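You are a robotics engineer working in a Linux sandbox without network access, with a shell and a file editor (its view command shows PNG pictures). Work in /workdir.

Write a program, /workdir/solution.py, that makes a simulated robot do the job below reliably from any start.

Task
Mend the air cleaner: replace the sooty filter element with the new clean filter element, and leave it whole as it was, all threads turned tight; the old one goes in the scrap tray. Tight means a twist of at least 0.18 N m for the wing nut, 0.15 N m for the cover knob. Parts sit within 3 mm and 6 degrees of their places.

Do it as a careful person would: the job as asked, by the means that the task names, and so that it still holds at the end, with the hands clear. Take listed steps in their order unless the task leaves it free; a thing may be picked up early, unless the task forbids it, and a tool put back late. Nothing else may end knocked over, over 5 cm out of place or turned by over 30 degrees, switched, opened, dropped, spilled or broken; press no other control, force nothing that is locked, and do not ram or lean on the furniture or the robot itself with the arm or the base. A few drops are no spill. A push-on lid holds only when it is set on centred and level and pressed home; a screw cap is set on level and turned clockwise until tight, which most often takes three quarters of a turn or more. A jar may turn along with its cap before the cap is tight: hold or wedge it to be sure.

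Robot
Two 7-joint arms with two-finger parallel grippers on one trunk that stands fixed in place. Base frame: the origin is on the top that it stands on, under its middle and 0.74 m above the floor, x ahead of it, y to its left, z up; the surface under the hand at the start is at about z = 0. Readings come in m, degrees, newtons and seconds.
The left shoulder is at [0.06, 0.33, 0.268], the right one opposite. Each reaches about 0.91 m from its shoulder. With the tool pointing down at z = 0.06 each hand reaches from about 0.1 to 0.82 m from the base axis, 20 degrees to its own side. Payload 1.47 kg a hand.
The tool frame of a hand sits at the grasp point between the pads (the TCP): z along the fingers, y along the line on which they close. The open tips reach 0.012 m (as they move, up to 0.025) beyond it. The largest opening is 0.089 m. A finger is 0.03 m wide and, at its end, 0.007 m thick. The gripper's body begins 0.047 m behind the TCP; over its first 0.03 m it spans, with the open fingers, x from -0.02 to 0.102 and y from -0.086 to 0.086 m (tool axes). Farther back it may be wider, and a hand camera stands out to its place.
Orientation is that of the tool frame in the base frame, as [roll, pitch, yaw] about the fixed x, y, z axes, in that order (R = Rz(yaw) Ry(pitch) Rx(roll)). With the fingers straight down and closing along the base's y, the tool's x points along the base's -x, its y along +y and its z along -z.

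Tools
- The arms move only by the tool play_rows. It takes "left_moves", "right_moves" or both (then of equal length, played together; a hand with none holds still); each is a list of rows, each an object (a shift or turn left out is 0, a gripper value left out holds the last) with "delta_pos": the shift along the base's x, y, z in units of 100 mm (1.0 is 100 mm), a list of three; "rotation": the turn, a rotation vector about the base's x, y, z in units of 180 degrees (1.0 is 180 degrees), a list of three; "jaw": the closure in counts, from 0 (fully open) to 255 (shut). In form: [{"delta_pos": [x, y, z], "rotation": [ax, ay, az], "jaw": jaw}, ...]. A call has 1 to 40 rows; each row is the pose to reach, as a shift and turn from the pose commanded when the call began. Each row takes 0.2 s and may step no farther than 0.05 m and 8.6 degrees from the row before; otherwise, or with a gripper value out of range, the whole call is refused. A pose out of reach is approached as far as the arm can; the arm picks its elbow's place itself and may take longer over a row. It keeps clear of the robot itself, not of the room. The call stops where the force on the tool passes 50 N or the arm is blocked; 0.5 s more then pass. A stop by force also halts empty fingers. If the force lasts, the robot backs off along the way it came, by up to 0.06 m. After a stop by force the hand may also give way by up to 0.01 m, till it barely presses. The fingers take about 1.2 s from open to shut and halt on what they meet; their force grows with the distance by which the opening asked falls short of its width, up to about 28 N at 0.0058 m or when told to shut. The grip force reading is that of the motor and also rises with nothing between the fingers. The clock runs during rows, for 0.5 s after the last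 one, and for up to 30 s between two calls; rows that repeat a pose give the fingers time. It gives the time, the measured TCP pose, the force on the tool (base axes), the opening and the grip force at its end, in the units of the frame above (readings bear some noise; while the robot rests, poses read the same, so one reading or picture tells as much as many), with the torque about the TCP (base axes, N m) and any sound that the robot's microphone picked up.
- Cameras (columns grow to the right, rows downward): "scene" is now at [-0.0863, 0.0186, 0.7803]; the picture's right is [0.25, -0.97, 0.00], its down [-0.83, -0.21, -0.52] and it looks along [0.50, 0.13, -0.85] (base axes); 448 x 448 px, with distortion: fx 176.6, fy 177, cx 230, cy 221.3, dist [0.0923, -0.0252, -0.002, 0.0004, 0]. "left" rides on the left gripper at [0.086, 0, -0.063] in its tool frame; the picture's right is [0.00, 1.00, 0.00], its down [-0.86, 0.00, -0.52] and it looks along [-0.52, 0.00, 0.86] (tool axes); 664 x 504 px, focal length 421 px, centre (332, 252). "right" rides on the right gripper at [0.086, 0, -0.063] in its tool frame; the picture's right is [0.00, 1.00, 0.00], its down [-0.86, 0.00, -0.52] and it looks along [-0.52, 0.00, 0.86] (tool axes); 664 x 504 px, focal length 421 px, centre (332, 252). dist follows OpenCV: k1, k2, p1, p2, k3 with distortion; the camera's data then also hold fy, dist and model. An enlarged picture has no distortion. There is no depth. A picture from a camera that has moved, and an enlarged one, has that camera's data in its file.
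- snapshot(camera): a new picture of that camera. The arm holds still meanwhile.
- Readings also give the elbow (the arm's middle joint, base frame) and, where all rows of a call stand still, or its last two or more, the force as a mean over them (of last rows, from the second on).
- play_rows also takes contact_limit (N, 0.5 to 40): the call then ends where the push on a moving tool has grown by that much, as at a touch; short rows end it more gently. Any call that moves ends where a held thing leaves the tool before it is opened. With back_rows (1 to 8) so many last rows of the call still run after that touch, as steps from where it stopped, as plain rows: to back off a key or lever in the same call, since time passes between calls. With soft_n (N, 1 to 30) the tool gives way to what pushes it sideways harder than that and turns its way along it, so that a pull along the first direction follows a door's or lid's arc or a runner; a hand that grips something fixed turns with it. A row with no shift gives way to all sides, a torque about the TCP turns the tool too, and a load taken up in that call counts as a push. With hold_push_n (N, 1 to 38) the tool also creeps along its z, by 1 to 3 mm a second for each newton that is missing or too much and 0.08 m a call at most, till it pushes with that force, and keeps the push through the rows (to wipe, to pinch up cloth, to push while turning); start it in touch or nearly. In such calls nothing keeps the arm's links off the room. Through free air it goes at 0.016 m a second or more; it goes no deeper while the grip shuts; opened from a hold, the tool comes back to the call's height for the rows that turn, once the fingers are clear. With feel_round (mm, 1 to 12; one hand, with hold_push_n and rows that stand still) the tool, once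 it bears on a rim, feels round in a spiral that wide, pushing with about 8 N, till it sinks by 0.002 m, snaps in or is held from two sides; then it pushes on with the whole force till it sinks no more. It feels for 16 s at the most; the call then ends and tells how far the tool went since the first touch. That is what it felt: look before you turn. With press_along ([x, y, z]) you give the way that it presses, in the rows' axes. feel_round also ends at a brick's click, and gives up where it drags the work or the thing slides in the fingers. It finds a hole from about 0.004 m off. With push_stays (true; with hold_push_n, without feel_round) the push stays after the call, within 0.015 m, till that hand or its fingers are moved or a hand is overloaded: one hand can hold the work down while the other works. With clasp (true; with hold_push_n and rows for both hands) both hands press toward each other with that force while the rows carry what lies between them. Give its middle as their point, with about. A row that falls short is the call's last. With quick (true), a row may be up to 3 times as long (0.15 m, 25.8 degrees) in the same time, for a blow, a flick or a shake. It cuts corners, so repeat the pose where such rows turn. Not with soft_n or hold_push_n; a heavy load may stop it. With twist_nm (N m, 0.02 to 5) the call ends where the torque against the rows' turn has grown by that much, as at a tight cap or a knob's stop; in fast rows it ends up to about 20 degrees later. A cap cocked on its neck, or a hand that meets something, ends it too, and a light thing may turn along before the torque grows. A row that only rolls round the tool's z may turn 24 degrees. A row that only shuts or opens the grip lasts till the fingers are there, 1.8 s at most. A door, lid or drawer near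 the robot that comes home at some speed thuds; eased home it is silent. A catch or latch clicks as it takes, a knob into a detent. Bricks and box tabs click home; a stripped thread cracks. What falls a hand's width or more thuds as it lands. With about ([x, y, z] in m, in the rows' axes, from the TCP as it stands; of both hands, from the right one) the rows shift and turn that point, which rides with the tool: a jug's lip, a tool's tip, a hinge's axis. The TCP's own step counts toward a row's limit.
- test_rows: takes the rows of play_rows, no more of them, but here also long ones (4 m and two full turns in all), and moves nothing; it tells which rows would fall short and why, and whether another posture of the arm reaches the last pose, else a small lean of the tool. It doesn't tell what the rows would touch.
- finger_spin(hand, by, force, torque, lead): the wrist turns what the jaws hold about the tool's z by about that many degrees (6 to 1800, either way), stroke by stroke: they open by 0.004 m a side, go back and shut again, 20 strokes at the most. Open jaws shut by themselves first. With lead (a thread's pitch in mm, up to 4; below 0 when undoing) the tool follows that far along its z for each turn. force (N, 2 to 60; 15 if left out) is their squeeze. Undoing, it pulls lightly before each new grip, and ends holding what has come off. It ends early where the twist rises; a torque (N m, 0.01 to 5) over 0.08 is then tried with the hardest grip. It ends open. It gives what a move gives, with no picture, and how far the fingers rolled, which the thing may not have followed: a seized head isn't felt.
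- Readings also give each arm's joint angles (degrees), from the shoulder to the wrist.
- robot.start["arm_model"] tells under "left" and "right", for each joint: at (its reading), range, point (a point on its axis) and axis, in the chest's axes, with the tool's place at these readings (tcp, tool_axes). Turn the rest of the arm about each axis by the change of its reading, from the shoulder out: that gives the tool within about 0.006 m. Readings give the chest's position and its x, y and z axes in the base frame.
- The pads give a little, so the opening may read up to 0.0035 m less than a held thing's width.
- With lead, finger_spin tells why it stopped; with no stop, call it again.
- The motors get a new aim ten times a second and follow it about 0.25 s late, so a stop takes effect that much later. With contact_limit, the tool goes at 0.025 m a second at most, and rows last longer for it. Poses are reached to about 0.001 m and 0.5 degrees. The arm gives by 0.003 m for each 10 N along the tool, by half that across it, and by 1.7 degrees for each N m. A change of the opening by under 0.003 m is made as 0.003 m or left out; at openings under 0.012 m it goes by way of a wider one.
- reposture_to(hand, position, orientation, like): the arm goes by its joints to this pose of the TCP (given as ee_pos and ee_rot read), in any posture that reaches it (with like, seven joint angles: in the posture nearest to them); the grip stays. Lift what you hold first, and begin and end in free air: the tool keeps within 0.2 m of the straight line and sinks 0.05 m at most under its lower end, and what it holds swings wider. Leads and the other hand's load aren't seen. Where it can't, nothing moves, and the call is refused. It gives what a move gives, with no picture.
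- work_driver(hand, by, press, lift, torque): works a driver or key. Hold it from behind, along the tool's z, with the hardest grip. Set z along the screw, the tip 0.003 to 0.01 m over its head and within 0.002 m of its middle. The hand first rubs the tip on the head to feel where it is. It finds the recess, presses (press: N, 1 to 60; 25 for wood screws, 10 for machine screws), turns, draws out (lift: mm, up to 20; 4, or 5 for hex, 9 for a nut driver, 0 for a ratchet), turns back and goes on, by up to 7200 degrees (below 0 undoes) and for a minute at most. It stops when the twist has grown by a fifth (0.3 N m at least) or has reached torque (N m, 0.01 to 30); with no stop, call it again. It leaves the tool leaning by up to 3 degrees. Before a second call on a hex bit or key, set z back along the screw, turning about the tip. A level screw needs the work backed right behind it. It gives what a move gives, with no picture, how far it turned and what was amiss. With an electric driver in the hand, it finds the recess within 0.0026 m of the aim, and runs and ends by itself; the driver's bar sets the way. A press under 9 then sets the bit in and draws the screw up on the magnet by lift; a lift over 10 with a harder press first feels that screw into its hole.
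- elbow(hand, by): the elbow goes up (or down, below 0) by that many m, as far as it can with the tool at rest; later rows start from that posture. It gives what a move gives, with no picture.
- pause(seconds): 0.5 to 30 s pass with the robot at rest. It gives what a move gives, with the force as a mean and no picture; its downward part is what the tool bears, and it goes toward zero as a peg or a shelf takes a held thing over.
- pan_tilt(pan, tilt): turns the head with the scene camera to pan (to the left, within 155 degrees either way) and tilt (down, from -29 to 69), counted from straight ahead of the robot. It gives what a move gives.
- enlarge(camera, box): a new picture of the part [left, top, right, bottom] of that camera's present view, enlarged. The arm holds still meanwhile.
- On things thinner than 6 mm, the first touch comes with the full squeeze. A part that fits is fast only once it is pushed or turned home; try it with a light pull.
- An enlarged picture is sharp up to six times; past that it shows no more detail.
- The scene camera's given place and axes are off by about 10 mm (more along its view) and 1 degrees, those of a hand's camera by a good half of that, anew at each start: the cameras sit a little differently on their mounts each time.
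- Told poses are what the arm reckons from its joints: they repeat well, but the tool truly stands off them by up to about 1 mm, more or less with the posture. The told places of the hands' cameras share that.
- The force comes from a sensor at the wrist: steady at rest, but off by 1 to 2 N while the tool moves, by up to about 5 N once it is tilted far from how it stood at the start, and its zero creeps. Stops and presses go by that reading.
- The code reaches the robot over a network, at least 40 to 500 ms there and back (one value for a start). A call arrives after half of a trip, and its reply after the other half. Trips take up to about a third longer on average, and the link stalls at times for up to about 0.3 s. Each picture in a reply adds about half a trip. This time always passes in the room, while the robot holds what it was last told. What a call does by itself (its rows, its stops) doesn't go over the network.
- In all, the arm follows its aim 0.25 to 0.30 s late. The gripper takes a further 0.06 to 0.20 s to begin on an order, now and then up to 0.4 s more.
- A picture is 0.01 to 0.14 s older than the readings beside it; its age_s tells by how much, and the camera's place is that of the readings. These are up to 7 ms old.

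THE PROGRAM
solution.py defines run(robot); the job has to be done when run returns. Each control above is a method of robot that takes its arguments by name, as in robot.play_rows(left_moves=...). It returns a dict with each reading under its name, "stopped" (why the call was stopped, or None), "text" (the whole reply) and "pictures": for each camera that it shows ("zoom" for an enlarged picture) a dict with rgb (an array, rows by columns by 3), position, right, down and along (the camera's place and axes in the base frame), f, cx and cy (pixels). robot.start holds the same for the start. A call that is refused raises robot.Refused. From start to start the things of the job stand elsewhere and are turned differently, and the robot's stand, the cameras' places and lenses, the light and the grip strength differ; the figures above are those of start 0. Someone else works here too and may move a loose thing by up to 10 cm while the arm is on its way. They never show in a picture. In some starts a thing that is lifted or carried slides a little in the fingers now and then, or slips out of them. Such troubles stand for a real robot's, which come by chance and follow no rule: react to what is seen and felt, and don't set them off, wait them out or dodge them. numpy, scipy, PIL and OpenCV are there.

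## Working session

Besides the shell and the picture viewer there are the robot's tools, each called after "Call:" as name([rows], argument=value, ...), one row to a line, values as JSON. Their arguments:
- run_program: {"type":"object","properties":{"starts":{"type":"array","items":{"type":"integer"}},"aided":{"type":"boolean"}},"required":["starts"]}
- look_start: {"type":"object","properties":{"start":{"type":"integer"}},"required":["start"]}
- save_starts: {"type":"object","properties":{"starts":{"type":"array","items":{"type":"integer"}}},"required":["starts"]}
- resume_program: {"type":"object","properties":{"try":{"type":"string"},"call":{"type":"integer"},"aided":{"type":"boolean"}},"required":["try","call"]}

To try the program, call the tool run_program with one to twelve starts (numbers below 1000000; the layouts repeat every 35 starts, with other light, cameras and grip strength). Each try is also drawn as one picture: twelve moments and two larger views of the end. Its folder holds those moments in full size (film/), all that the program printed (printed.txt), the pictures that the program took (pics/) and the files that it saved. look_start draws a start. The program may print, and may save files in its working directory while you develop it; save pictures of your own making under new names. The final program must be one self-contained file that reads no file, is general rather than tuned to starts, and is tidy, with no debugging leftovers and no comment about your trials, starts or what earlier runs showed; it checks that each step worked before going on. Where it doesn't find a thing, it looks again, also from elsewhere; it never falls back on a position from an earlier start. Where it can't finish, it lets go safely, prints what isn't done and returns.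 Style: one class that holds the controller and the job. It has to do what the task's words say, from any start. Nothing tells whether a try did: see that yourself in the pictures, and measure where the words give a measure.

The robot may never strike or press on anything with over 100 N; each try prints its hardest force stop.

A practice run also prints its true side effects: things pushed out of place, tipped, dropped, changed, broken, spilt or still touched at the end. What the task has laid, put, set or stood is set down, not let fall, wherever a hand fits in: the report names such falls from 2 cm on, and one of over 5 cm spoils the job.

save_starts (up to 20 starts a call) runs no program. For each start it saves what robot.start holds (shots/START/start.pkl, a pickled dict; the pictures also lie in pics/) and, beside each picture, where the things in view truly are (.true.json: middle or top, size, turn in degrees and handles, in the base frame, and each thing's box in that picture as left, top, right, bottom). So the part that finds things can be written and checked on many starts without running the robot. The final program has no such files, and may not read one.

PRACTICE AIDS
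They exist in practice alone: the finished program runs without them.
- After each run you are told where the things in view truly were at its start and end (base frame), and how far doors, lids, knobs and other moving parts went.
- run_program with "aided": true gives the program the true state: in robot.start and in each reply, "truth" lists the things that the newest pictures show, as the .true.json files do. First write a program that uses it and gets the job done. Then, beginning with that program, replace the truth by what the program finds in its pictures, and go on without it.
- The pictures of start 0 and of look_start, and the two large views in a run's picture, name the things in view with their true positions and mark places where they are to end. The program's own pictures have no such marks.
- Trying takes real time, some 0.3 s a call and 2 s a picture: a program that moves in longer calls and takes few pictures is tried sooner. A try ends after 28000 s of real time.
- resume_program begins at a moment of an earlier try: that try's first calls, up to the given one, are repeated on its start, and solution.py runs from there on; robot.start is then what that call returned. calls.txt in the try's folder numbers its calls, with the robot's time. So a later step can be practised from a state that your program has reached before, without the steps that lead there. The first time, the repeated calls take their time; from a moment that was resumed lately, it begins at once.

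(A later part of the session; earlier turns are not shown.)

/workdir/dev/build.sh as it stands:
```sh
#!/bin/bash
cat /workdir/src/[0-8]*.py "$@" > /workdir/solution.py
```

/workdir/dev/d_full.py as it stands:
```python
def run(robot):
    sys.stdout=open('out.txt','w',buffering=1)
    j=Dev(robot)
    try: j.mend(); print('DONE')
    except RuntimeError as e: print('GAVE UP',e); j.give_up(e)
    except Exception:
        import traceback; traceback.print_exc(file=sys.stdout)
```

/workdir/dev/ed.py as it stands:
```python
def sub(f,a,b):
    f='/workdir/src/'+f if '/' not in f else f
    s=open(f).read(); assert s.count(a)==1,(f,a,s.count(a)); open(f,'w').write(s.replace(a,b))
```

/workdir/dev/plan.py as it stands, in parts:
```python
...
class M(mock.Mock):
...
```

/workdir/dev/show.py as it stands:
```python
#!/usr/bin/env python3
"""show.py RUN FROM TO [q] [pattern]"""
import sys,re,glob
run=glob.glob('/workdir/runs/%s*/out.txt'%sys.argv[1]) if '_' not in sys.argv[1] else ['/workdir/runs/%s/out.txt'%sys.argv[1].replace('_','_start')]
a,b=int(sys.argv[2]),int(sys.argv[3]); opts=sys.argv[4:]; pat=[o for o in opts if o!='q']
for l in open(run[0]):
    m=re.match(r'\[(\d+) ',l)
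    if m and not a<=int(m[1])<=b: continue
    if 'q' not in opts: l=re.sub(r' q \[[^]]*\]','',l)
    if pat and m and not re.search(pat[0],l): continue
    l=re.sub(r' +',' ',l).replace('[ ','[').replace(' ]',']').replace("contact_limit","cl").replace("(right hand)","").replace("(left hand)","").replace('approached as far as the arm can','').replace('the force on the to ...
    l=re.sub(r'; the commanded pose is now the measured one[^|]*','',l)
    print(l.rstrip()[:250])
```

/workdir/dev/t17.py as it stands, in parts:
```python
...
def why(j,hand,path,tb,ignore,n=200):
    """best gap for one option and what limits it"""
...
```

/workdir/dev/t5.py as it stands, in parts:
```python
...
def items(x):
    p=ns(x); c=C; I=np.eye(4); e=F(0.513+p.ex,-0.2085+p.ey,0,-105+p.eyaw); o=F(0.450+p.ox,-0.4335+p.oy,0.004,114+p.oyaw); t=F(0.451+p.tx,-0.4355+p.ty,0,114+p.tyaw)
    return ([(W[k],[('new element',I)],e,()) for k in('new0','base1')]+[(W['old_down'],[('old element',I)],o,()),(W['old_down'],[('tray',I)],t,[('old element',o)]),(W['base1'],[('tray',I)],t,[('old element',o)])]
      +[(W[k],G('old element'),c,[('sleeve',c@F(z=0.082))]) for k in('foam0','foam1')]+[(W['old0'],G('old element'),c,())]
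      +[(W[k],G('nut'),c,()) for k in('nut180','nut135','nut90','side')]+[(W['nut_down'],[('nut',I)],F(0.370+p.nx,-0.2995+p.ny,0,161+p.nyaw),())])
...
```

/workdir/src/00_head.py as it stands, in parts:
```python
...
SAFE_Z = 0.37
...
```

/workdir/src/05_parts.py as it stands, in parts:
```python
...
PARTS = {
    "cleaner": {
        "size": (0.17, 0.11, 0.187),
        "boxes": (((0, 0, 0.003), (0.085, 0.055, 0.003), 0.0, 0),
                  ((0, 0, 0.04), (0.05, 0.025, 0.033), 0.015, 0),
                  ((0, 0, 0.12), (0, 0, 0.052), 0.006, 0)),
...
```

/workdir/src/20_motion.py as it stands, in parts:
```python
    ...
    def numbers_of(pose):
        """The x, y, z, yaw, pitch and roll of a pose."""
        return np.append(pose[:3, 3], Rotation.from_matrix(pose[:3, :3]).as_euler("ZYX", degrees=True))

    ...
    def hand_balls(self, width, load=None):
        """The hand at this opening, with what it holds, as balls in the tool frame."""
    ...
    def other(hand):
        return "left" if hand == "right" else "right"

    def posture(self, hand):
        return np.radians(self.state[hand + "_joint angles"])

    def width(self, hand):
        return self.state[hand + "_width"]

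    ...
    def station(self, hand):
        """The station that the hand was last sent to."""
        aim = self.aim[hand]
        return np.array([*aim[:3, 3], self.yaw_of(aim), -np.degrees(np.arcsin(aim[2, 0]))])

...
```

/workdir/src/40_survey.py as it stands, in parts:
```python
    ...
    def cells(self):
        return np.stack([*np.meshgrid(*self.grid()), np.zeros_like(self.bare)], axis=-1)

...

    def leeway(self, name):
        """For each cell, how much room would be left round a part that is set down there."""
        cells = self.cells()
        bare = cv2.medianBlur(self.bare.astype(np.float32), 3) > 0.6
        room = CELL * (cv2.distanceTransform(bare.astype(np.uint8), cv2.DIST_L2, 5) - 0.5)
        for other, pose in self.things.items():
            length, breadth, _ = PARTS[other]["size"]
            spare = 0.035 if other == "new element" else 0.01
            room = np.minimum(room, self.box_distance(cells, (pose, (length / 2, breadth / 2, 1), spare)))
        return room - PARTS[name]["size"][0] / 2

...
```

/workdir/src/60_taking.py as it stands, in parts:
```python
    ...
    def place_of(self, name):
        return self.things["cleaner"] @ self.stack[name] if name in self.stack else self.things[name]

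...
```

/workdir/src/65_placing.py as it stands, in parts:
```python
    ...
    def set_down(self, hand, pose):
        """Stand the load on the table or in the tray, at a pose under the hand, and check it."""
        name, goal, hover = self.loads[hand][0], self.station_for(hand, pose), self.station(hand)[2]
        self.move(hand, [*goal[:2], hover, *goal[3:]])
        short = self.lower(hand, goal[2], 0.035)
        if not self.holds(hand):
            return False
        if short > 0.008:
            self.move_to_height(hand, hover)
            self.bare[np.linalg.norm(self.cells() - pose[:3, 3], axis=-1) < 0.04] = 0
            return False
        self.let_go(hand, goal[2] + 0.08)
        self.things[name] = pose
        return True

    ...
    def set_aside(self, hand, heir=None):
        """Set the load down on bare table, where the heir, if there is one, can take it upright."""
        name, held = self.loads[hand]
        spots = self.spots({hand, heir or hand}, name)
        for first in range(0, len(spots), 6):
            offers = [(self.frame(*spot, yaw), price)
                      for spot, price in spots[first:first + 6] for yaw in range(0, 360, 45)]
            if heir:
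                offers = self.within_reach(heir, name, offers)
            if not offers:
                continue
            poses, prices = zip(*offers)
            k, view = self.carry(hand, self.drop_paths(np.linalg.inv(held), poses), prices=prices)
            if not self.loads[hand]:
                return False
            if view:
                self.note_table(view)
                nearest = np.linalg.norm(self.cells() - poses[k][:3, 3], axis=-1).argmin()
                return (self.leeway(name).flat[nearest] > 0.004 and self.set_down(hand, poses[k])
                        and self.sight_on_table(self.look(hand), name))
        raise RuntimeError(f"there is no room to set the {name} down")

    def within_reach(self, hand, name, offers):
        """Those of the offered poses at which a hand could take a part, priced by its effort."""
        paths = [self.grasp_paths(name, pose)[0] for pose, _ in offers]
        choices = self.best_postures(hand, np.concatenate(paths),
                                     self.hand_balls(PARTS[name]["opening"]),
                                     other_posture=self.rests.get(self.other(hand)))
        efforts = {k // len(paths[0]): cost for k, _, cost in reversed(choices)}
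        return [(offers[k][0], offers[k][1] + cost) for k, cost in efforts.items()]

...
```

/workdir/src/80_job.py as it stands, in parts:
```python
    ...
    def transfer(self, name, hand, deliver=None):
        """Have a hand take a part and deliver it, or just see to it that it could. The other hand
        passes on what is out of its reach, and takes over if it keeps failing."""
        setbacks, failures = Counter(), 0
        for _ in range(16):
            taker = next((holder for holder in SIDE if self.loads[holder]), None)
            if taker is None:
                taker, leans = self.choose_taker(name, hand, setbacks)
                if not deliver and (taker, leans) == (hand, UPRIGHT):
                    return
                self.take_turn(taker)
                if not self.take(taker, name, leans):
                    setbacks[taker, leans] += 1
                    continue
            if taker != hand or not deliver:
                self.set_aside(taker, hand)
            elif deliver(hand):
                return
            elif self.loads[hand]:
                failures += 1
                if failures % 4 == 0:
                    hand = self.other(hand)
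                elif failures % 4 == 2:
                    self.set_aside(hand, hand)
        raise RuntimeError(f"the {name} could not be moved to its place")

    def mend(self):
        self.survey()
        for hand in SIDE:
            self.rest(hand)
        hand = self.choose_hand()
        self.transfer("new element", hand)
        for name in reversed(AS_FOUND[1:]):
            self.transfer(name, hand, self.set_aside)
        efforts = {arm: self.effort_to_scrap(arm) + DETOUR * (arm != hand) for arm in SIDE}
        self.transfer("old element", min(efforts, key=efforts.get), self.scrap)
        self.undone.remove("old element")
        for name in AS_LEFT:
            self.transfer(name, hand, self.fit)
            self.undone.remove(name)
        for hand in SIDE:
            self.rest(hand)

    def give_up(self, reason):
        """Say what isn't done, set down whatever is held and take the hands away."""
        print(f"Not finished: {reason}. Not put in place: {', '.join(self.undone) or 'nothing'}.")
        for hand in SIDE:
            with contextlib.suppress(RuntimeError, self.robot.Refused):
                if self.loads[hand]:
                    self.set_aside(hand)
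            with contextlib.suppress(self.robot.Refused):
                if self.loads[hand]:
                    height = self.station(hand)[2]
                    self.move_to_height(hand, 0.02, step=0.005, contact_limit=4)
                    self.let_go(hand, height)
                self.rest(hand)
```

```bash
cd /workdir/dev; cat > t20.py <<'E'
from t17 import *
class K(J):
    def approach(s,hand,options,width=None,ignore=(),prices=0.0):
        q0=np.degrees(s.posture(hand)).round(); st=s.station(hand)
        k=super().approach(hand,options,width,ignore,prices)
        if k is None:
            print('NONE',hand,st,q0,'->',s.station(hand),np.degrees(s.posture(hand)).round(),'other',s.station(s.other(hand)),np.degrees(s.posture(s.other(hand))).round(),{k:s.numbers_of(v)[:4] for k,v in s.things.items()})
            tb=s.hand_balls(width or s.width(hand),s.loads[hand])
            for p in options[:8]: print('  ',p[0],*(why(s,hand,p,tb,ignore) or ()))
            raise SystemExit
        return k
    def change_posture(s,hand,choices,*a):
        q0=np.degrees(s.posture(hand)).round(); r=super().change_posture(hand,choices,*a); print('change',hand,len(choices),r,q0,'->',np.degrees(s.posture(hand)).round(),'best',np.degrees(choices[0][1]).round(),round(choices[0][2],1)); return r
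s=int(sys.argv[1]); r=M(s); j=K(r); j.s=s; j.notes=[]; j.placed=[]; j.span=0; j.mend()
E
OMP_NUM_THREADS=1 python3 t20.py 5
```

```text
change left 229 True [-63. -20.  26. 107.   9.  92. 142.] -> [-153.   16.  120.   85.  -14.  103.   24.] best [-150.   17.  118.   85.  -16.  103.   -9.] 2.3
change right 138 True [  49.   -5.    5.   94.    0.   90. -126.] -> [  55.   17. -119.   85.   15.  103.  -36.] best [-146.   20.  117.   84.  -18.  104.   -7.] 2.4
change right 136 True [  55.   17. -119.   85.   15.  103.  -36.] -> [ 51. -12. -32.  89.  -7. 101.   8.] best [ 32. -11. -17.  89.  -3. 101.   4.] 0.2
change right 68 True [ 76.  -4.  10. 119.   1.  65. -94.] -> [ 90.  14.   5.  76.  -1.  90. -21.] best [ 94.  14.   1.  76.  -0.  90. -22.] 14.1
change right 318 False [ 92.  19.   3. 108.  -1.  53. -21.] -> [ 85.  -3.  -1.  92.  -0.  91. -33.] best [156. -21.  -3. 109.  -1.  92.  18.] 8.0
change right 110 True [ 85.  -3.  -1.  92.  -0.  91. -33.] -> [ 31. -10. -16.  89.  -3. 101.   4.] best [ 31. -11. -16.  89.  -3. 101.   4.] 0.2
change right 140 False [ 67. -64.  74. 141.  62.  80. -30.] -> [ 64. -54.  50. 112.  40. 105. -24.] best [-149.   18.  118.   85.  -16.  104.   -9.] 2.3
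change right 140 True [ 78. -61. -46.  78. -61. 134.  25.] -> [  63.   14. -123.   85.   12.  102.    2.] best [-149.   18.  118.   85.  -16.  104.   -9.] 2.3
change left 232 True [-153.   16.  120.   85.  -14.  103.   24.] -> [-46. -24.   2. 101.   1. 102.  -4.] best [ 12. -10.   0.  89.   0. 101.   2.] 0.0
change left 4 False [ -8.  -6.  12. 139.   2.  47. -99.] -> [  -8.  -15.   11.  109.    3.   86. -100.] best [ 87.  57. 102.  54. -68. 117. -75.] 6.6
change left 229 True [  -8.  -15.   11.  109.    3.   86. -100.] -> [-12. -23.  -0. 101.  -0. 102.  -2.] best [-13. -23.   0. 101.   0. 102.  -3.] 0.0
change left 3 False [-12. -23.  -0. 101.  -0. 102.  -2.] -> [-12. -23.  -0. 101.  -0. 102.  -2.] best [ 86.  54.  96.  55. -62. 114. -76.] 8.5
change left 235 True [-12. -23.  -0. 101.  -0. 102.  -2.] -> [-14. -23.   1. 101.   1. 102.  -3.] best [-13. -23.   1. 101.   0. 102.  -3.] 0.0
NONE left [   0.46     0.298    0.14  -102.       0.   ] [ -8.  -6.  12. 139.   2.  47. -99.] -> [ 0.38  0.4   0.46 10.   -0.  ] [-14. -23.   1. 101.   1. 102.  -3.] other [  0.34  -0.64   0.46 -60.    -0.  ] [  63.   14. -123.   85.   12.  102.    2.] {'cleaner': array([   0.12,    0.12,    0.  , -135.  ]), 'leaflet': array([   0.236,   -0.064,    0.   , -136.   ]), 'tray': array([ 0.46 ,  0.298,  0.   , 78.   ]), 'new element': array([ -0.26,  -0.16,   0.  , -45.  ]), 'knob': array([  0.31,   0.23,   0.  , -45.  ]), 'cover': array([  0.31,   0.43,   0.  , -90.  ]), 'nut': array([0.45, 0.14, 0.  , 0.  ]), 'plate': array([  0.59,   0.15,   0.  , 135.  ]), 'sleeve': array([  0.45,   0.49,   0.  , -45.  ]), 'old element': array([   0.46 ,    0.298,    0.004, -102.   ])}
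   [ -0.26   -0.16    0.136 -45.      0.   ] gap 42 56 box2@[-0.09  0.    0.4 ] ball-7 0.14 [ -3 -69  92  91  69  88  42]
   [ -0.26   -0.16    0.136 135.      0.   ] gap 42 53 box2@[-0.09  0.    0.4 ] ball-7 0.14 [  -3  -66   95   91   66   85 -137]
```

```bash
cd /workdir; python3 - <<'E'
import sys; sys.path.insert(0,'dev')
from ed import sub
sub('80_job.py','''            if taker != hand or not deliver:
                self.set_aside(taker, hand)
            elif deliver(hand):
                return
            elif self.loads[hand]:
                failures += 1
                if failures % 4 == 0:
                    hand = self.other(hand)
                elif failures % 4 == 2:
                    self.set_aside(hand, hand)
''','''            if deliver and taker == hand and deliver(hand):
                return
            if self.loads[taker]:
                failures += 1
                hand = hand if failures % 4 else self.other(hand)
                if taker != hand or not deliver or failures % 4 == 2:
                    self.set_aside(taker, hand)
                    setbacks.clear()
''')
sub('80_job.py','''        self.transfer("new element", hand)
''','')
sub('80_job.py','''        efforts = {arm: self.effort_to_scrap''','''        self.transfer("new element", hand)
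        efforts = {arm: self.effort_to_scrap''')
sub('80_job.py','''                    setbacks[taker, leans] += 1
''','''                    setbacks[taker, leans] += 1
                    self.shun(self.place_of(name))
''')
sub('80_job.py','''            with contextlib.suppress(RuntimeError, self.robot.Refused):
                if self.loads[hand]:
                    self.set_aside(hand)
            with contextlib.suppress(self.robot.Refused):
''','''            with contextlib.suppress(self.robot.Refused):
                if self.loads[hand]:
                    self.set_aside(hand)
''')
sub('65_placing.py','''            self.bare[np.linalg.norm(self.cells() - pose[:3, 3], axis=-1) < 0.04] = 0
''','''            self.shun(pose)
''')
sub('65_placing.py','''        raise RuntimeError(f"there is no room to set the {name} down")
''','''        return False
''')
sub('65_placing.py','''                                     self.hand_balls(PARTS[name]["opening"]),
''','''                                     self.hand_balls(PARTS[name]["opening"]), height=SAFE_Z,
''')
sub('40_survey.py','''    def leeway(self, name):''','''    def shun(self, pose):
        """Set nothing down at this place any more."""
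        self.bare[np.linalg.norm(self.cells()[..., :2] - pose[:2, 3], axis=-1) < 0.04] = 0

    def leeway(self, name):''')
E
dev/build.sh; cd dev; (OMP_NUM_THREADS=1 python3 plan.py 34 4 26 12 > /tmp/m1.txt & OMP_NUM_THREADS=1 python3 plan.py 5 25 1 15 > /tmp/m2.txt; wait); cat /tmp/m1.txt /tmp/m2.txt | sed 's/cal \(.\) \[[^]]*\]/cal \1/g'
```

```text
34 cpu 26 t 402 rep 5 cal l l:kno l:cov l:nut l:pla l:sle (gap 6) l:new/-60 l:old l:new l:sle l:pla l:nut l:cov l:kno
4 cpu 29 t 450 rep 11 cal r r:kno r:cov r:nut r:pla r:sle cal l l:new r:old r:new r:sle r:pla r:nut r:cov r:kno
26 cpu 19 t 396 rep 2 cal l l:kno l:cov l:nut l:pla l:sle l:new/20 l:old l:new l:sle l:pla l:nut l:cov l:kno
12 cpu 27 t 398 rep 7 cal r r:kno r:cov r:nut r:pla r:sle r:new/40 r:old r:new r:sle r:pla r:nut r:cov r:kno
5 cpu 23 t 417 rep 6 cal l l:kno l:cov l:nut l:pla l:sle (gap 8) l:new/-20 l:old l:new l:sle l:pla l:nut l:cov l:kno
25 cpu 61 t 478 rep 22 cal r r:kno r:cov r:nut r:pla r:sle cal l l:new r:old r:new (gap 7) r:sle (gap 8) r:pla r:nut r:cov r:kno
1 cpu 30 t 413 rep 6 cal l l:kno l:cov l:nut l:pla l:sle l:new/20 l:old l:new l:sle l:pla l:nut l:cov l:kno
15 cpu 56 t 432 rep 14 cal r r:kno r:cov r:nut r:pla r:sle r:new/20 r:old r:new r:sle (gap 8) r:pla r:nut r:cov r:kno
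```

```bash
cd /workdir; dev/build.sh dev/d_log.py dev/d_full.py
```

```text
(no output)
```

Call:
run_program(starts=[69,39], aided=true)

```text
start 69: the program ran to its end; ended at 1989 s after 997 calls; force stops 0; side effects: none; picture: runs/027_start69/film.png
truly, at the start (base frame, m): clean filter element middle [0.008, 0.086, 0.024], turned 1.0 degrees; filter cover middle [0.15, -0.13, 0.123], turned -90.0 degrees; cover knob middle [0.15, -0.13, 0.176], turned -90.0 degrees; air cleaner leaflet middle [0.46, -0.193, 0.133], turned -91.0 degrees; scrap tray middle [0.183, 0.092, 0.013], turned 118.0 degrees
truly, at the end (base frame, m): clean filter element middle [0.008, 0.086, 0.024], turned 1.0 degrees; foam sleeve middle [0.456, 0.349, 0.028], turned 0.0 degrees; filter plate middle [-0.001, -0.18, 0.007], turned -45.0 degrees; wing nut middle [0.279, -0.03, 0.01], turned -1.0 degrees; cover knob middle [0.29, -0.131, 0.009], turned 16.0 degrees; sooty filter element middle [0.15, -0.13, 0.102], turned -90.0 degrees; scrap tray top [0.183, 0.092, 0.004], turned 118.0 degrees

start 39: the program ran to its end; ended at 1477 s after 964 calls; force stops 0; side effects: none; picture: runs/027_start39/film.png
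truly, at the start (base frame, m): clean filter element middle [0.205, -0.303, 0.024], turned -138.0 degrees; filter cover middle [0.1, -0.12, 0.123], turned 90.0 degrees; cover knob middle [0.1, -0.12, 0.176], turned 90.0 degrees; scrap tray top [0.079, -0.514, 0.004], turned 77.0 degrees
truly, at the end (base frame, m): clean filter element middle [0.276, 0.086, 0.023], turned -132.0 degrees; foam sleeve middle [0.24, -0.553, 0.021], turned 45.0 degrees; filter plate middle [0.008, 0.152, 0.007], turned -133.0 degrees; filter cover middle [0.16, 0.079, 0.045], turned 90.0 degrees; wing nut middle [0.262, -0.149, 0.01], turned -136.0 degrees; cover knob middle [0.231, -0.059, 0.009], turned -150.0 degrees; sooty filter element middle [0.091, -0.533, 0.028], turned -103.0 degrees; scrap tray top [0.079, -0.514, 0.004], turned 77.0 degrees
```

```bash
cd /workdir; for r in runs/027*; do echo $r; tail -n 3 $r/out.txt | cut -c1-200; done
```

```text
runs/027_start39
[962 1472 2245]    play l 3  [   0.2624    0.0637    0.3702 -120.1   ] w 0.0584 0.1 F [-0.3 -0.2  0.1] Tz 0.0 q [  1 -36  35 118  20  92 -89] 
[963 1473 2246]    play l 2  [   0.2634    0.0632    0.3699 -120.1   ] w 0.0584 0.0 F [-0.2  0.   0.3] Tz 0.01 q [  1 -36  35 118  20  92 -89] 
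[964 1477 2250]    repo l 0  [ 0.34    0.6396  0.4601 24.9   ] w 0.0584 0.1 F [-0.2  0.   0.1] Tz 0.0 q [-146   20  117   84  -18  104   -7] 
runs/027_start69
[995 1984 2758]    play l 3  [   0.4394    0.3276    0.3698 -120.2   ] w 0.0748 0.1 F [ 0.1  0.2 -0.5] Tz -0.02 q [ -20  -19   16  112    5   86 -125] 
[996 1986 2760]    play l 2  [   0.4397    0.3276    0.3703 -120.2   ] w 0.0748 0.1 F [ 0.3 -0.2 -0.1] Tz -0.01 q [ -20  -19   16  112    5   87 -125] 
[997 1989 2765]    repo l 0  [ 0.3395  0.6401  0.4603 24.9   ] w 0.0748 0.0 F [ 0.5  0.  -0.2] Tz -0.01 q [-146   20  117   84  -18  104   -7] 
```

```bash
cd /workdir; grep -n "GAVE\|Not fin" runs/027*/out.txt; python3 dev/show.py 027_69 0 1000 'measure|search|approach|REFUSED' | awk '{print substr($0,1,150)}' | head -120
```

```text
runs/027_start39/out.txt:1114:GAVE UP the new element could not be moved to its place
runs/027_start39/out.txt:1115:Not finished: the new element could not be moved to its place. Not put in place: new element, sleeve, plate, nut, cover, knob.
runs/027_start69/out.txt:1137:GAVE UP the sleeve could not be moved to its place
runs/027_start69/out.txt:1138:Not finished: the sleeve could not be moved to its place. Not put in place: old element, new element, sleeve, plate, nut, cover, knob.
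[6 12 21] search cleaner 4 [0.1645 -0.12 0. 90.] 0.60 err [14.5 10. -0. 0.] 0.3s
[6 12 21] search leaflet 4 [0.468 -0.2 0. -88.] 0.55 err [8. -7. 0. 3.] 0.6s
[25 50 80] search cleaner 10 [0.1645 -0.12 0. 90.] 0.76 err [14.5 10. -0. 0.] 0.7s
[25 50 81] search leaflet 10 [0.468 -0.184 0. -92.] 0.90 err [8. 9. 0. -1.] (old) 1.0s
[25 50 82] search tray 10 [0.1836 0.1018 0. 114.] 0.92 err [0.6 9.8 0. -4.] (old) 1.0s
[25 50 84] search new element 10 [0.0182 0.0909 0. 6.] 0.67 err [10.2 4.9 0. 5.] 1.6s
[30 73 119] approach left 48 -> 0 9.5s
[33 79 127] approach left 48 -> 32 5.5s
[37 85 137] approach left 48 -> 20 7.1s
[39 86 141] measure cleaner shift [-9.1 2.1 9.4 -0.3 0.6 -0.8] merit 0.81 err [11.9 1.4 -0. -0.3] 0.8s
[39 86 142] measure cleaner shift [-18.9 19.6 7.9 -0.3 -0.2 1.1] merit 0.81 err [-4.2 -9.1 -0. -0.3] 0.8s
[39 86 144] measure cleaner shift [-4.4 23.4 8.6 -0.2 -1.3 -0.1] merit 0.83 err [-9. 4.6 -0. -0.2] 1.5s
[39 86 144] measure cleaner shift [0.3 -0.1 -0.7 -0. -0.3 -0.3] merit 0.80 err [0.9 0.8 -0. -0.1] 0.1s
[39 86 144] measure cleaner shift [0.2 -0.1 -0.2 -0. -0.1 0.] merit 0.82 err [1.1 0.9 -0. -0.1] 0.1s
[39 86 144] measure cleaner shift [0.3 -0.1 -0.3 0. -0.2 -0.] merit 0.85 err [1. 1. -0. -0.1] 0.1s
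[41 93 152] approach left 24 -> 10 7.4s
[44 96 157] measure cleaner shift [0.1 -0.3 -0.4 -0. 0. 0.] merit 0.89 err [1.3 0.9 -0. -0.1] 0.2s
[44 96 157] measure knob shift [-0.2 0.1 -0.4 0. 0. 0.] merit 0.89 err [1.2 0.8 -0.4 -0.] 0.1s
[103 222 403] approach left 48 -> 15 5.3s
[105 223 407] measure knob shift [-0.5 -0.2 -0.5 1.9 0.3 0.] merit 0.75 err [-0.2 0.4 -0.9 -1.1] 0.4s
[114 236 430] measure knob shift [0.9 0.2 -0.1 1.2 0. 0.] merit 0.83 err [0.8 0.5 -0.1 0.2] 0.3s
[116 240 436] approach left 8 -> 5 5.9s
[119 242 441] measure cleaner shift [-0.4 0.5 -0.2 0. 0. 0.] merit 0.91 err [0.8 0.5 -0. -0.] 0.2s
[119 242 441] measure cover shift [-0.3 -0.2 -0.8 -0.1 0. -0.5] merit 0.82 err [0.6 0.2 -0.8 -0.1] 0.2s
[126 258 467] approach left 48 -> 1 8.1s
[128 259 474] measure cover shift [-0.7 -0.5 -1.9 0.3 -0.3 -0.] merit 0.80 err [0.4 0.8 0.3 -0.5] 3.1s
[137 275 499] measure cover shift [0.5 -0.5 -0.4 0.3 0. 0.] merit 0.80 err [-0.3 1. -0.4 0.3] 0.3s
[139 280 506] approach left 24 -> 14 6.6s
[142 283 511] measure cleaner shift [0.2 -0. -0.6 -0.1 0. 0.] merit 0.91 err [-210.2 -278.3 -0. 44.9] 0.1s
[142 283 511] measure nut shift [0. 0. -1.1 -0.3 0. 0.] merit 0.58 err [0.8 0.7 -1.1 -0.4] 0.1s
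[202 412 700] approach left 48 -> 16 6.3s
[204 413 707] measure nut shift [1.6 -0.5 0.7 -18.1 0.3 0.] merit 0.58 err [0.8 -0.6 0.3 1.2] 4.2s
[213 430 730] measure nut shift [0.3 0. 0.1 -0. 0. 0.] merit 0.56 err [1.3 0. 0.1 1.] 1.1s
[215 435 737] approach left 8 -> 6 7.1s
[218 438 741] measure cleaner shift [-0.5 -0.3 -0.7 0.1 0. 0.] merit 0.90 err [-209.9 -278.7 -0. 45.] 0.2s
[218 438 742] measure plate shift [-0.3 -0. -1.1 0.1 -0.2 0.4] merit 0.89 err [1.1 -0.1 -1.1 0.1] 0.3s
[226 451 762] approach left 48 -> 3 6.5s
[228 453 768] measure plate shift [-0.3 -0.6 0.1 0. -0.1 0.] merit 0.82 err [1.4 -0.8 -0.8 -0.1] 3.1s
[237 468 795] measure plate shift [0.1 -0.4 -0.9 0.1 0. 0.] merit 0.93 err [1.2 0.3 -0.9 0.1] 0.7s
[241 477 807] approach left 2 -> 1 11.9s
[244 480 811] measure cleaner shift [0.5 0.3 -0.5 -0. 0. 0.] merit 0.92 err [-210.2 -278.2 -0. 45.] 0.1s
[244 480 811] measure sleeve shift [-0.1 0.1 0.2 -0. -0.3 -0.2] merit 0.94 err [0.6 0.6 0.2 -0.1] 0.2s
[251 499 841] approach left 48 -> 4 11.3s
[253 500 847] measure sleeve shift [1. -0.4 0.1 0.2 0.3 0.] merit 0.90 err [0.9 -0.2 -0.5 0.1] 3.0s
[258 513 870] approach left 48 -> 12 4.3s
[260 514 875] measure sleeve shift [1. -1.3 5.4 -1.1 -9. 0.] merit 0.13 err [8.7 -60.1 218.8 -1.1] tilt 90 2.7s
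[261 521 884] approach left 40 -> 4 6.9s
[265 527 892] approach left 2 -> 1 3.9s
[268 530 896] measure sleeve shift [16.4 17.5 0.2 12. 0. 0.] merit 0.04 err [38. -127. 3.2 12.] tilt 90 0.5s
[270 534 900] approach left 48 -> 0 4.1s
[272 535 902] search sleeve 1 [0.457 0.3515 0. 0.] 0.63 err [1. 2.5 3. 0.] tilt 90 0.1s
[274 538 906] approach left 2 -> 0 3.9s
[277 541 910] measure sleeve shift [2.4 -3.8 -0.5 -0.8 0. 0.] merit 0.24 err [3.3 -1.3 2.5 -0.8] tilt 90 0.6s
[279 545 915] approach left 48 -> 0 5.5s
[281 546 918] search sleeve 1 [0.4555 0.3547 0. 174.] 0.40 err [-0.5 5.7 3. -6.] tilt 90 0.1s
[282 551 924] approach left 48 -> 16 6.4s
[284 552 928] search sleeve 2 [0.4555 0.35 0. 174.] 0.56 err [-0.5 1. 3. -6.] tilt 90 0.2s
[286 558 933] approach left 2 -> 1 5.1s
[289 561 937] measure sleeve shift [-3.9 0.7 -0.6 4.1 0. 0.] merit 0.22 err [3.3 -0. 2.4 -1.9] tilt 90 0.4s
[291 565 940] approach left 48 -> 0 3.5s
[293 566 942] search sleeve 1 [0.4588 0.3486 0. 0.] 0.43 err [2.8 -0.4 3. 0.] tilt 90 0.1s
[294 571 947] approach left 48 -> 16 4.8s
[296 572 950] search sleeve 2 [0.4588 0.3486 0. 0.] 0.67 err [2.8 -0.4 3. 0.] tilt 90 0.2s
[298 578 956] approach left 2 -> 0 6.5s
[301 580 961] measure sleeve shift [0.6 -0.7 -0.6 -2.1 0. 0.] merit 0.27 err [3.4 -1.1 2.4 -2.1] tilt 90 0.5s
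[303 584 965] approach left 48 -> 0 4.7s
[305 586 968] search sleeve 1 [0.4573 0.3518 0. 174.] 0.46 err [1.3 2.8 3. -6.] tilt 90 0.1s
[307 589 970] approach left 2 -> 1 2.6s
[310 591 974] measure sleeve shift [-2.4 4.8 -0.2 4.9 0. 0.] merit 0.17 err [3.2 -2.1 2.8 -1.1] tilt 90 0.5s
[312 595 977] approach left 48 -> 0 3.7s
[314 596 980] search sleeve 1 [0.4559 0.3504 0. 6.] 0.44 err [-0.1 1.4 3. 6.] tilt 90 0.1s
[315 601 984] approach left 48 -> 16 4.4s
[317 603 986] search sleeve 2 [0.4559 0.3504 0. 0.] 0.60 err [-0.1 1.4 3. 0.] tilt 90 0.2s
[319 609 991] approach left 2 -> 0 4.5s
[322 611 994] measure sleeve shift [3.3 -2.7 -0.6 -1.6 0. 0.] merit 0.20 err [3.1 -1.3 2.4 -1.6] tilt 90 0.6s
[324 615 998] approach left 48 -> 0 3.4s
[326 616 1000] search sleeve 1 [0.4591 0.3537 0. 174.] 0.38 err [3.1 4.7 3. -6.] tilt 90 0.1s
[327 621 1004] approach left 48 -> 16 3.7s
[329 622 1007] search sleeve 2 [0.4591 0.3489 0. 0.] 0.62 err [3.1 -0.1 3. 0.] tilt 90 0.2s
[331 629 1011] approach left 2 -> 0 4.3s
[334 631 1014] measure sleeve shift [-1.8 -2.4 -0.2 -0.9 0. 0.] merit 0.14 err [1.4 -2.5 2.8 -0.9] tilt 90 0.6s
[336 635 1017] approach left 48 -> 0 3.2s
[338 636 1019] search sleeve 1 [0.4577 0.3522 0. 174.] 0.51 err [1.7 3.2 3. -6.] tilt 90 0.1s
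[340 640 1022] approach left 2 -> 1 2.9s
[343 642 1026] measure sleeve shift [-1.8 3.1 -0.6 3.5 0. 0.] merit 0.22 err [3.2 -0.1 2.4 -2.5] tilt 90 0.5s
[345 646 1029] approach left 48 -> 0 3.6s
[347 647 1032] search sleeve 1 [0.4562 0.3507 0. 6.] 0.44 err [0.2 1.7 3. 6.] tilt 90 0.1s
[348 652 1037] approach left 48 -> 16 5.2s
[350 653 1039] search sleeve 2 [0.4562 0.346 0. 0.] 0.59 err [0.2 -3. 3. 0.] tilt 90 0.2s
[352 660 1045] approach left 14 -> 0 6.4s
[355 662 1050] measure sleeve shift [2.2 2.2 -0.3 -2.5 0. 0.] merit 0.19 err [2.4 -0.8 2.7 -2.5] tilt 90 0.6s
[357 666 1055] approach left 48 -> 0 4.8s
[359 667 1058] search sleeve 1 [0.4548 0.354 0. 174.] 0.39 err [-1.2 5. 3. -6.] tilt 90 0.1s
[360 672 1064] approach left 48 -> 16 6.3s
[362 673 1067] search sleeve 2 [0.4548 0.3493 0. 0.] 0.60 err [-1.2 0.3 3. 0.] tilt 90 0.2s
[364 680 1076] approach left 14 -> 0 8.6s
[367 682 1082] measure sleeve shift [-0.9 -4.1 -0.2 -0.7 0. 0.] merit 0.17 err [-2.1 -3.8 2.8 -0.7] tilt 90 0.4s
[369 686 1087] approach left 48 -> 0 5.1s
[371 687 1090] search sleeve 1 [0.4581 0.3526 0. 174.] 0.49 err [2.1 3.6 3. -6.] tilt 90 0.1s
[373 690 1094] approach left 14 -> 7 3.9s
[376 692 1099] measure sleeve shift [-1.8 4.1 -0.4 4.8 0. 0.] merit 0.22 err [3.4 -0.6 2.6 -1.2] tilt 90 0.5s
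[378 697 1104] approach left 48 -> 0 5.7s
[380 698 1108] search sleeve 1 [0.4566 0.3511 0. 174.] 0.44 err [0.6 2.1 3. -6.] tilt 90 0.1s
[381 703 1113] approach left 48 -> 16 5.8s
[383 704 1117] search sleeve 2 [0.4566 0.3464 0. 0.] 0.61 err [0.6 -2.6 3. 0.] tilt 90 0.1s
[385 710 1125] approach left 14 -> 0 8.1s
[388 712 1130] measure sleeve shift [2.7 1.5 -0.6 -1.2 0. 0.] merit 0.22 err [3.3 -1.1 2.4 -1.2] tilt 90 0.5s
[390 716 1135] approach left 48 -> 0 5.5s
[392 718 1139] search sleeve 1 [0.4551 0.3544 0. 174.] 0.38 err [-0.9 5.4 3. -6.] tilt 90 0.1s
[393 723 1146] approach left 48 -> 16 6.2s
[395 724 1149] search sleeve 2 [0.4551 0.3497 0. 0.] 0.56 err [-0.9 0.7 3. 0.] tilt 90 0.2s
[398 735 1163] approach left 2 -> 1 14.2s
[401 737 1168] measure sleeve shift [-0.2 2.9 -0.6 -0.5 0. 0.] merit 0.18 err [-1.1 3.5 2.4 -0.5] tilt 90 0.6s
[403 741 1173] approach left 48 -> 24 5.2s
[405 742 1176] search sleeve 1 [0.4584 0.3529 0. 174.] 0.44 err [2.4 3.9 3. -6.] tilt 90 0.1s
[406 747 1182] approach left 48 -> 40 5.7s
[408 748 1185] search sleeve 2 [0.4584 0.3529 0. 0.] 0.67 err [2.4 3.9 3. 0.] tilt 90 0.2s
[412 756 1194] approach left 2 -> 1 9.8s
[415 758 1199] measure sleeve shift [-4.8 -0.8 -0.1 -0.8 0. 0.] merit 0.16 err [-2.3 3.1 2.9 -0.8] tilt 90 0.5s
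[417 762 1204] approach left 48 -> 24 5.3s
```

View /workdir/runs/027_start69/film.png

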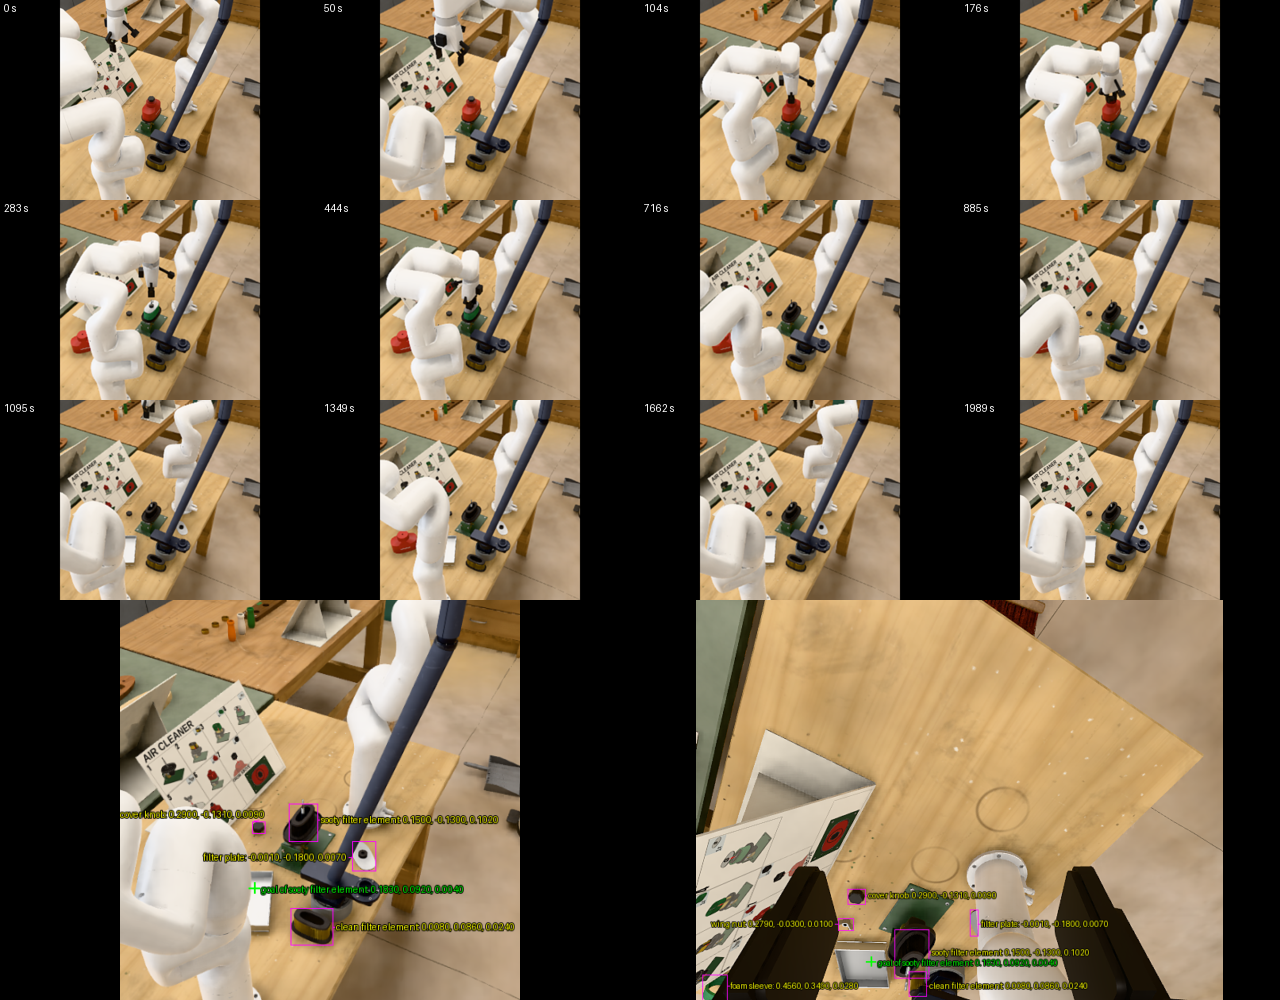

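```bash
cd /workdir; python3 dev/show.py 027_69 244 262; ls runs/027_start69/pics | sed -n 1,80p | grep png | tr '\n' ' '
```

```text
[244 480 811] look 23 left [0.1509 -0.1299 0.2617 -89.7 0.1]
[244 480 811] measure cleaner shift [0.5 0.3 -0.5 -0. 0. 0.] merit 0.92 err [-210.2 -278.2 -0. 45.] 0.1s
[244 480 811] measure sleeve shift [-0.1 0.1 0.2 -0. -0.3 -0.2] merit 0.94 err [0.6 0.6 0.2 -0.1] 0.2s
[245 482 813] play l 1 [0.1506 -0.13 0.2607 -90.2] w 0.0748 0.2 F [0.4 -0.1 -0.8] Tz 0.02
[246 483 815] play l 2 [0.1507 -0.1296 0.2151 -90.2] w 0.0748 0.1 F [0.1 -0.1 -0.4] Tz 0.01
[247 487 819] play l 17 {'cl': 6} [0.1507 -0.1297 0.1308 -90.2] w 0.0748 0.0 F [0.4 0. -0.4] Tz 0.01
[248 489 822] play l 1 [0.1508 -0.1296 0.1308 -90.2] w 0.056 16.5 F [0.3 -0.1 -0.4] Tz 0.02
[249 493 829] play l 13 [0.1509 -0.1298 0.2603 -90.1] w 0.056 16.8 F [0.2 0. -0.8] Tz 0.01
[250 498 838] play l 14 [0.3304 0.319 0.2606 -0.1] w 0.056 16.5 F [0.4 0.1 -0.9] Tz 0.01
[251 499 841] play l 1 [0.3303 0.319 0.2585 -0.1] w 0.056 16.2 F [0.1 0.3 -0.7] Tz 0.01
[251 499 841] approach left 48 -> 4 11.3s
[253 500 844] look 24 left [0.3302 0.319 0.2584 -0.1 0.2]
[253 500 847] measure sleeve shift [1. -0.4 0.1 0.2 0.3 0.] merit 0.90 err [0.9 -0.2 -0.5 0.1] 3.0s
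[254 505 853] play l 1 [0.329 0.3213 0.2585 -0.2] w 0.056 15.8 F [0.1 0.1 -0.8] Tz 0.02
[255 507 857] play l 5 [0.3286 0.3212 0.0847 -0.1] w 0.056 16.7 F [-0.1 -0.3 -1.] Tz 0.02
[256 509 862] play l 8 {'cl': 4} [0.3292 0.321 0.0597 -0.2] w 0.0519 1.9 F [0.4 0.1 -0.5] Tz 0.01 stopped in row 8 : TOUCH; the commanded pose now lies on the row's line, as far along as the tool got
[257 511 865] play l 5 [0.3286 0.3214 0.259 -0.1] w 0.0517 2.1 F [0.2 0.1 -0.7] Tz 0.01
[258 513 870] play l 4 [0.4588 0.2902 0.2584 -0.2] w 0.0512 1.4 F [0.3 0.1 -0.5] Tz 0.01
[258 513 870] approach left 48 -> 12 4.3s
[260 514 872] look 25 left [0.4583 0.2906 0.2586 -0.1 -0.5]
[260 514 875] measure sleeve shift [1. -1.3 5.4 -1.1 -9. 0.] merit 0.13 err [8.7 -60.1 218.8 -1.1] tilt 90 2.7s
[261 521 884] play l 2 [0.5098 0.2402 0.2592 -0.2] w 0.0508 0.0 F [0.3 0.1 -0.6] Tz 0.01
[261 521 884] approach left 40 -> 4 6.9s
GAVE UP the sleeve could not be moved to its place
Not finished: the sleeve could not be moved to its place. Not put in place: old element, new element, sleeve, plate, nut, cover, knob.
000_left.png 000_right.png 000_scene.png 004_left.png 008_right.png 012_right.png 016_left.png 020_left.png 024_left.png 029_right.png 033_right.png 043_left.png 047_left.png 052_left.png 058_left.png 1001_left.png 1004_left.png 1008_right.png 1011_right.png 1018_left.png 1022_left.png 1025_left.png 1030_left.png 1034_left.png 1037_left.png 1043_left.png 1047_left.png 1050_left.png 1055_left.png 1059_left.png 1062_left.png 132_left.png 142_left.png 148_left.png 158_left.png 168_left.png 174_left.png 242_left.png 252_left.png 257_left.png 
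```

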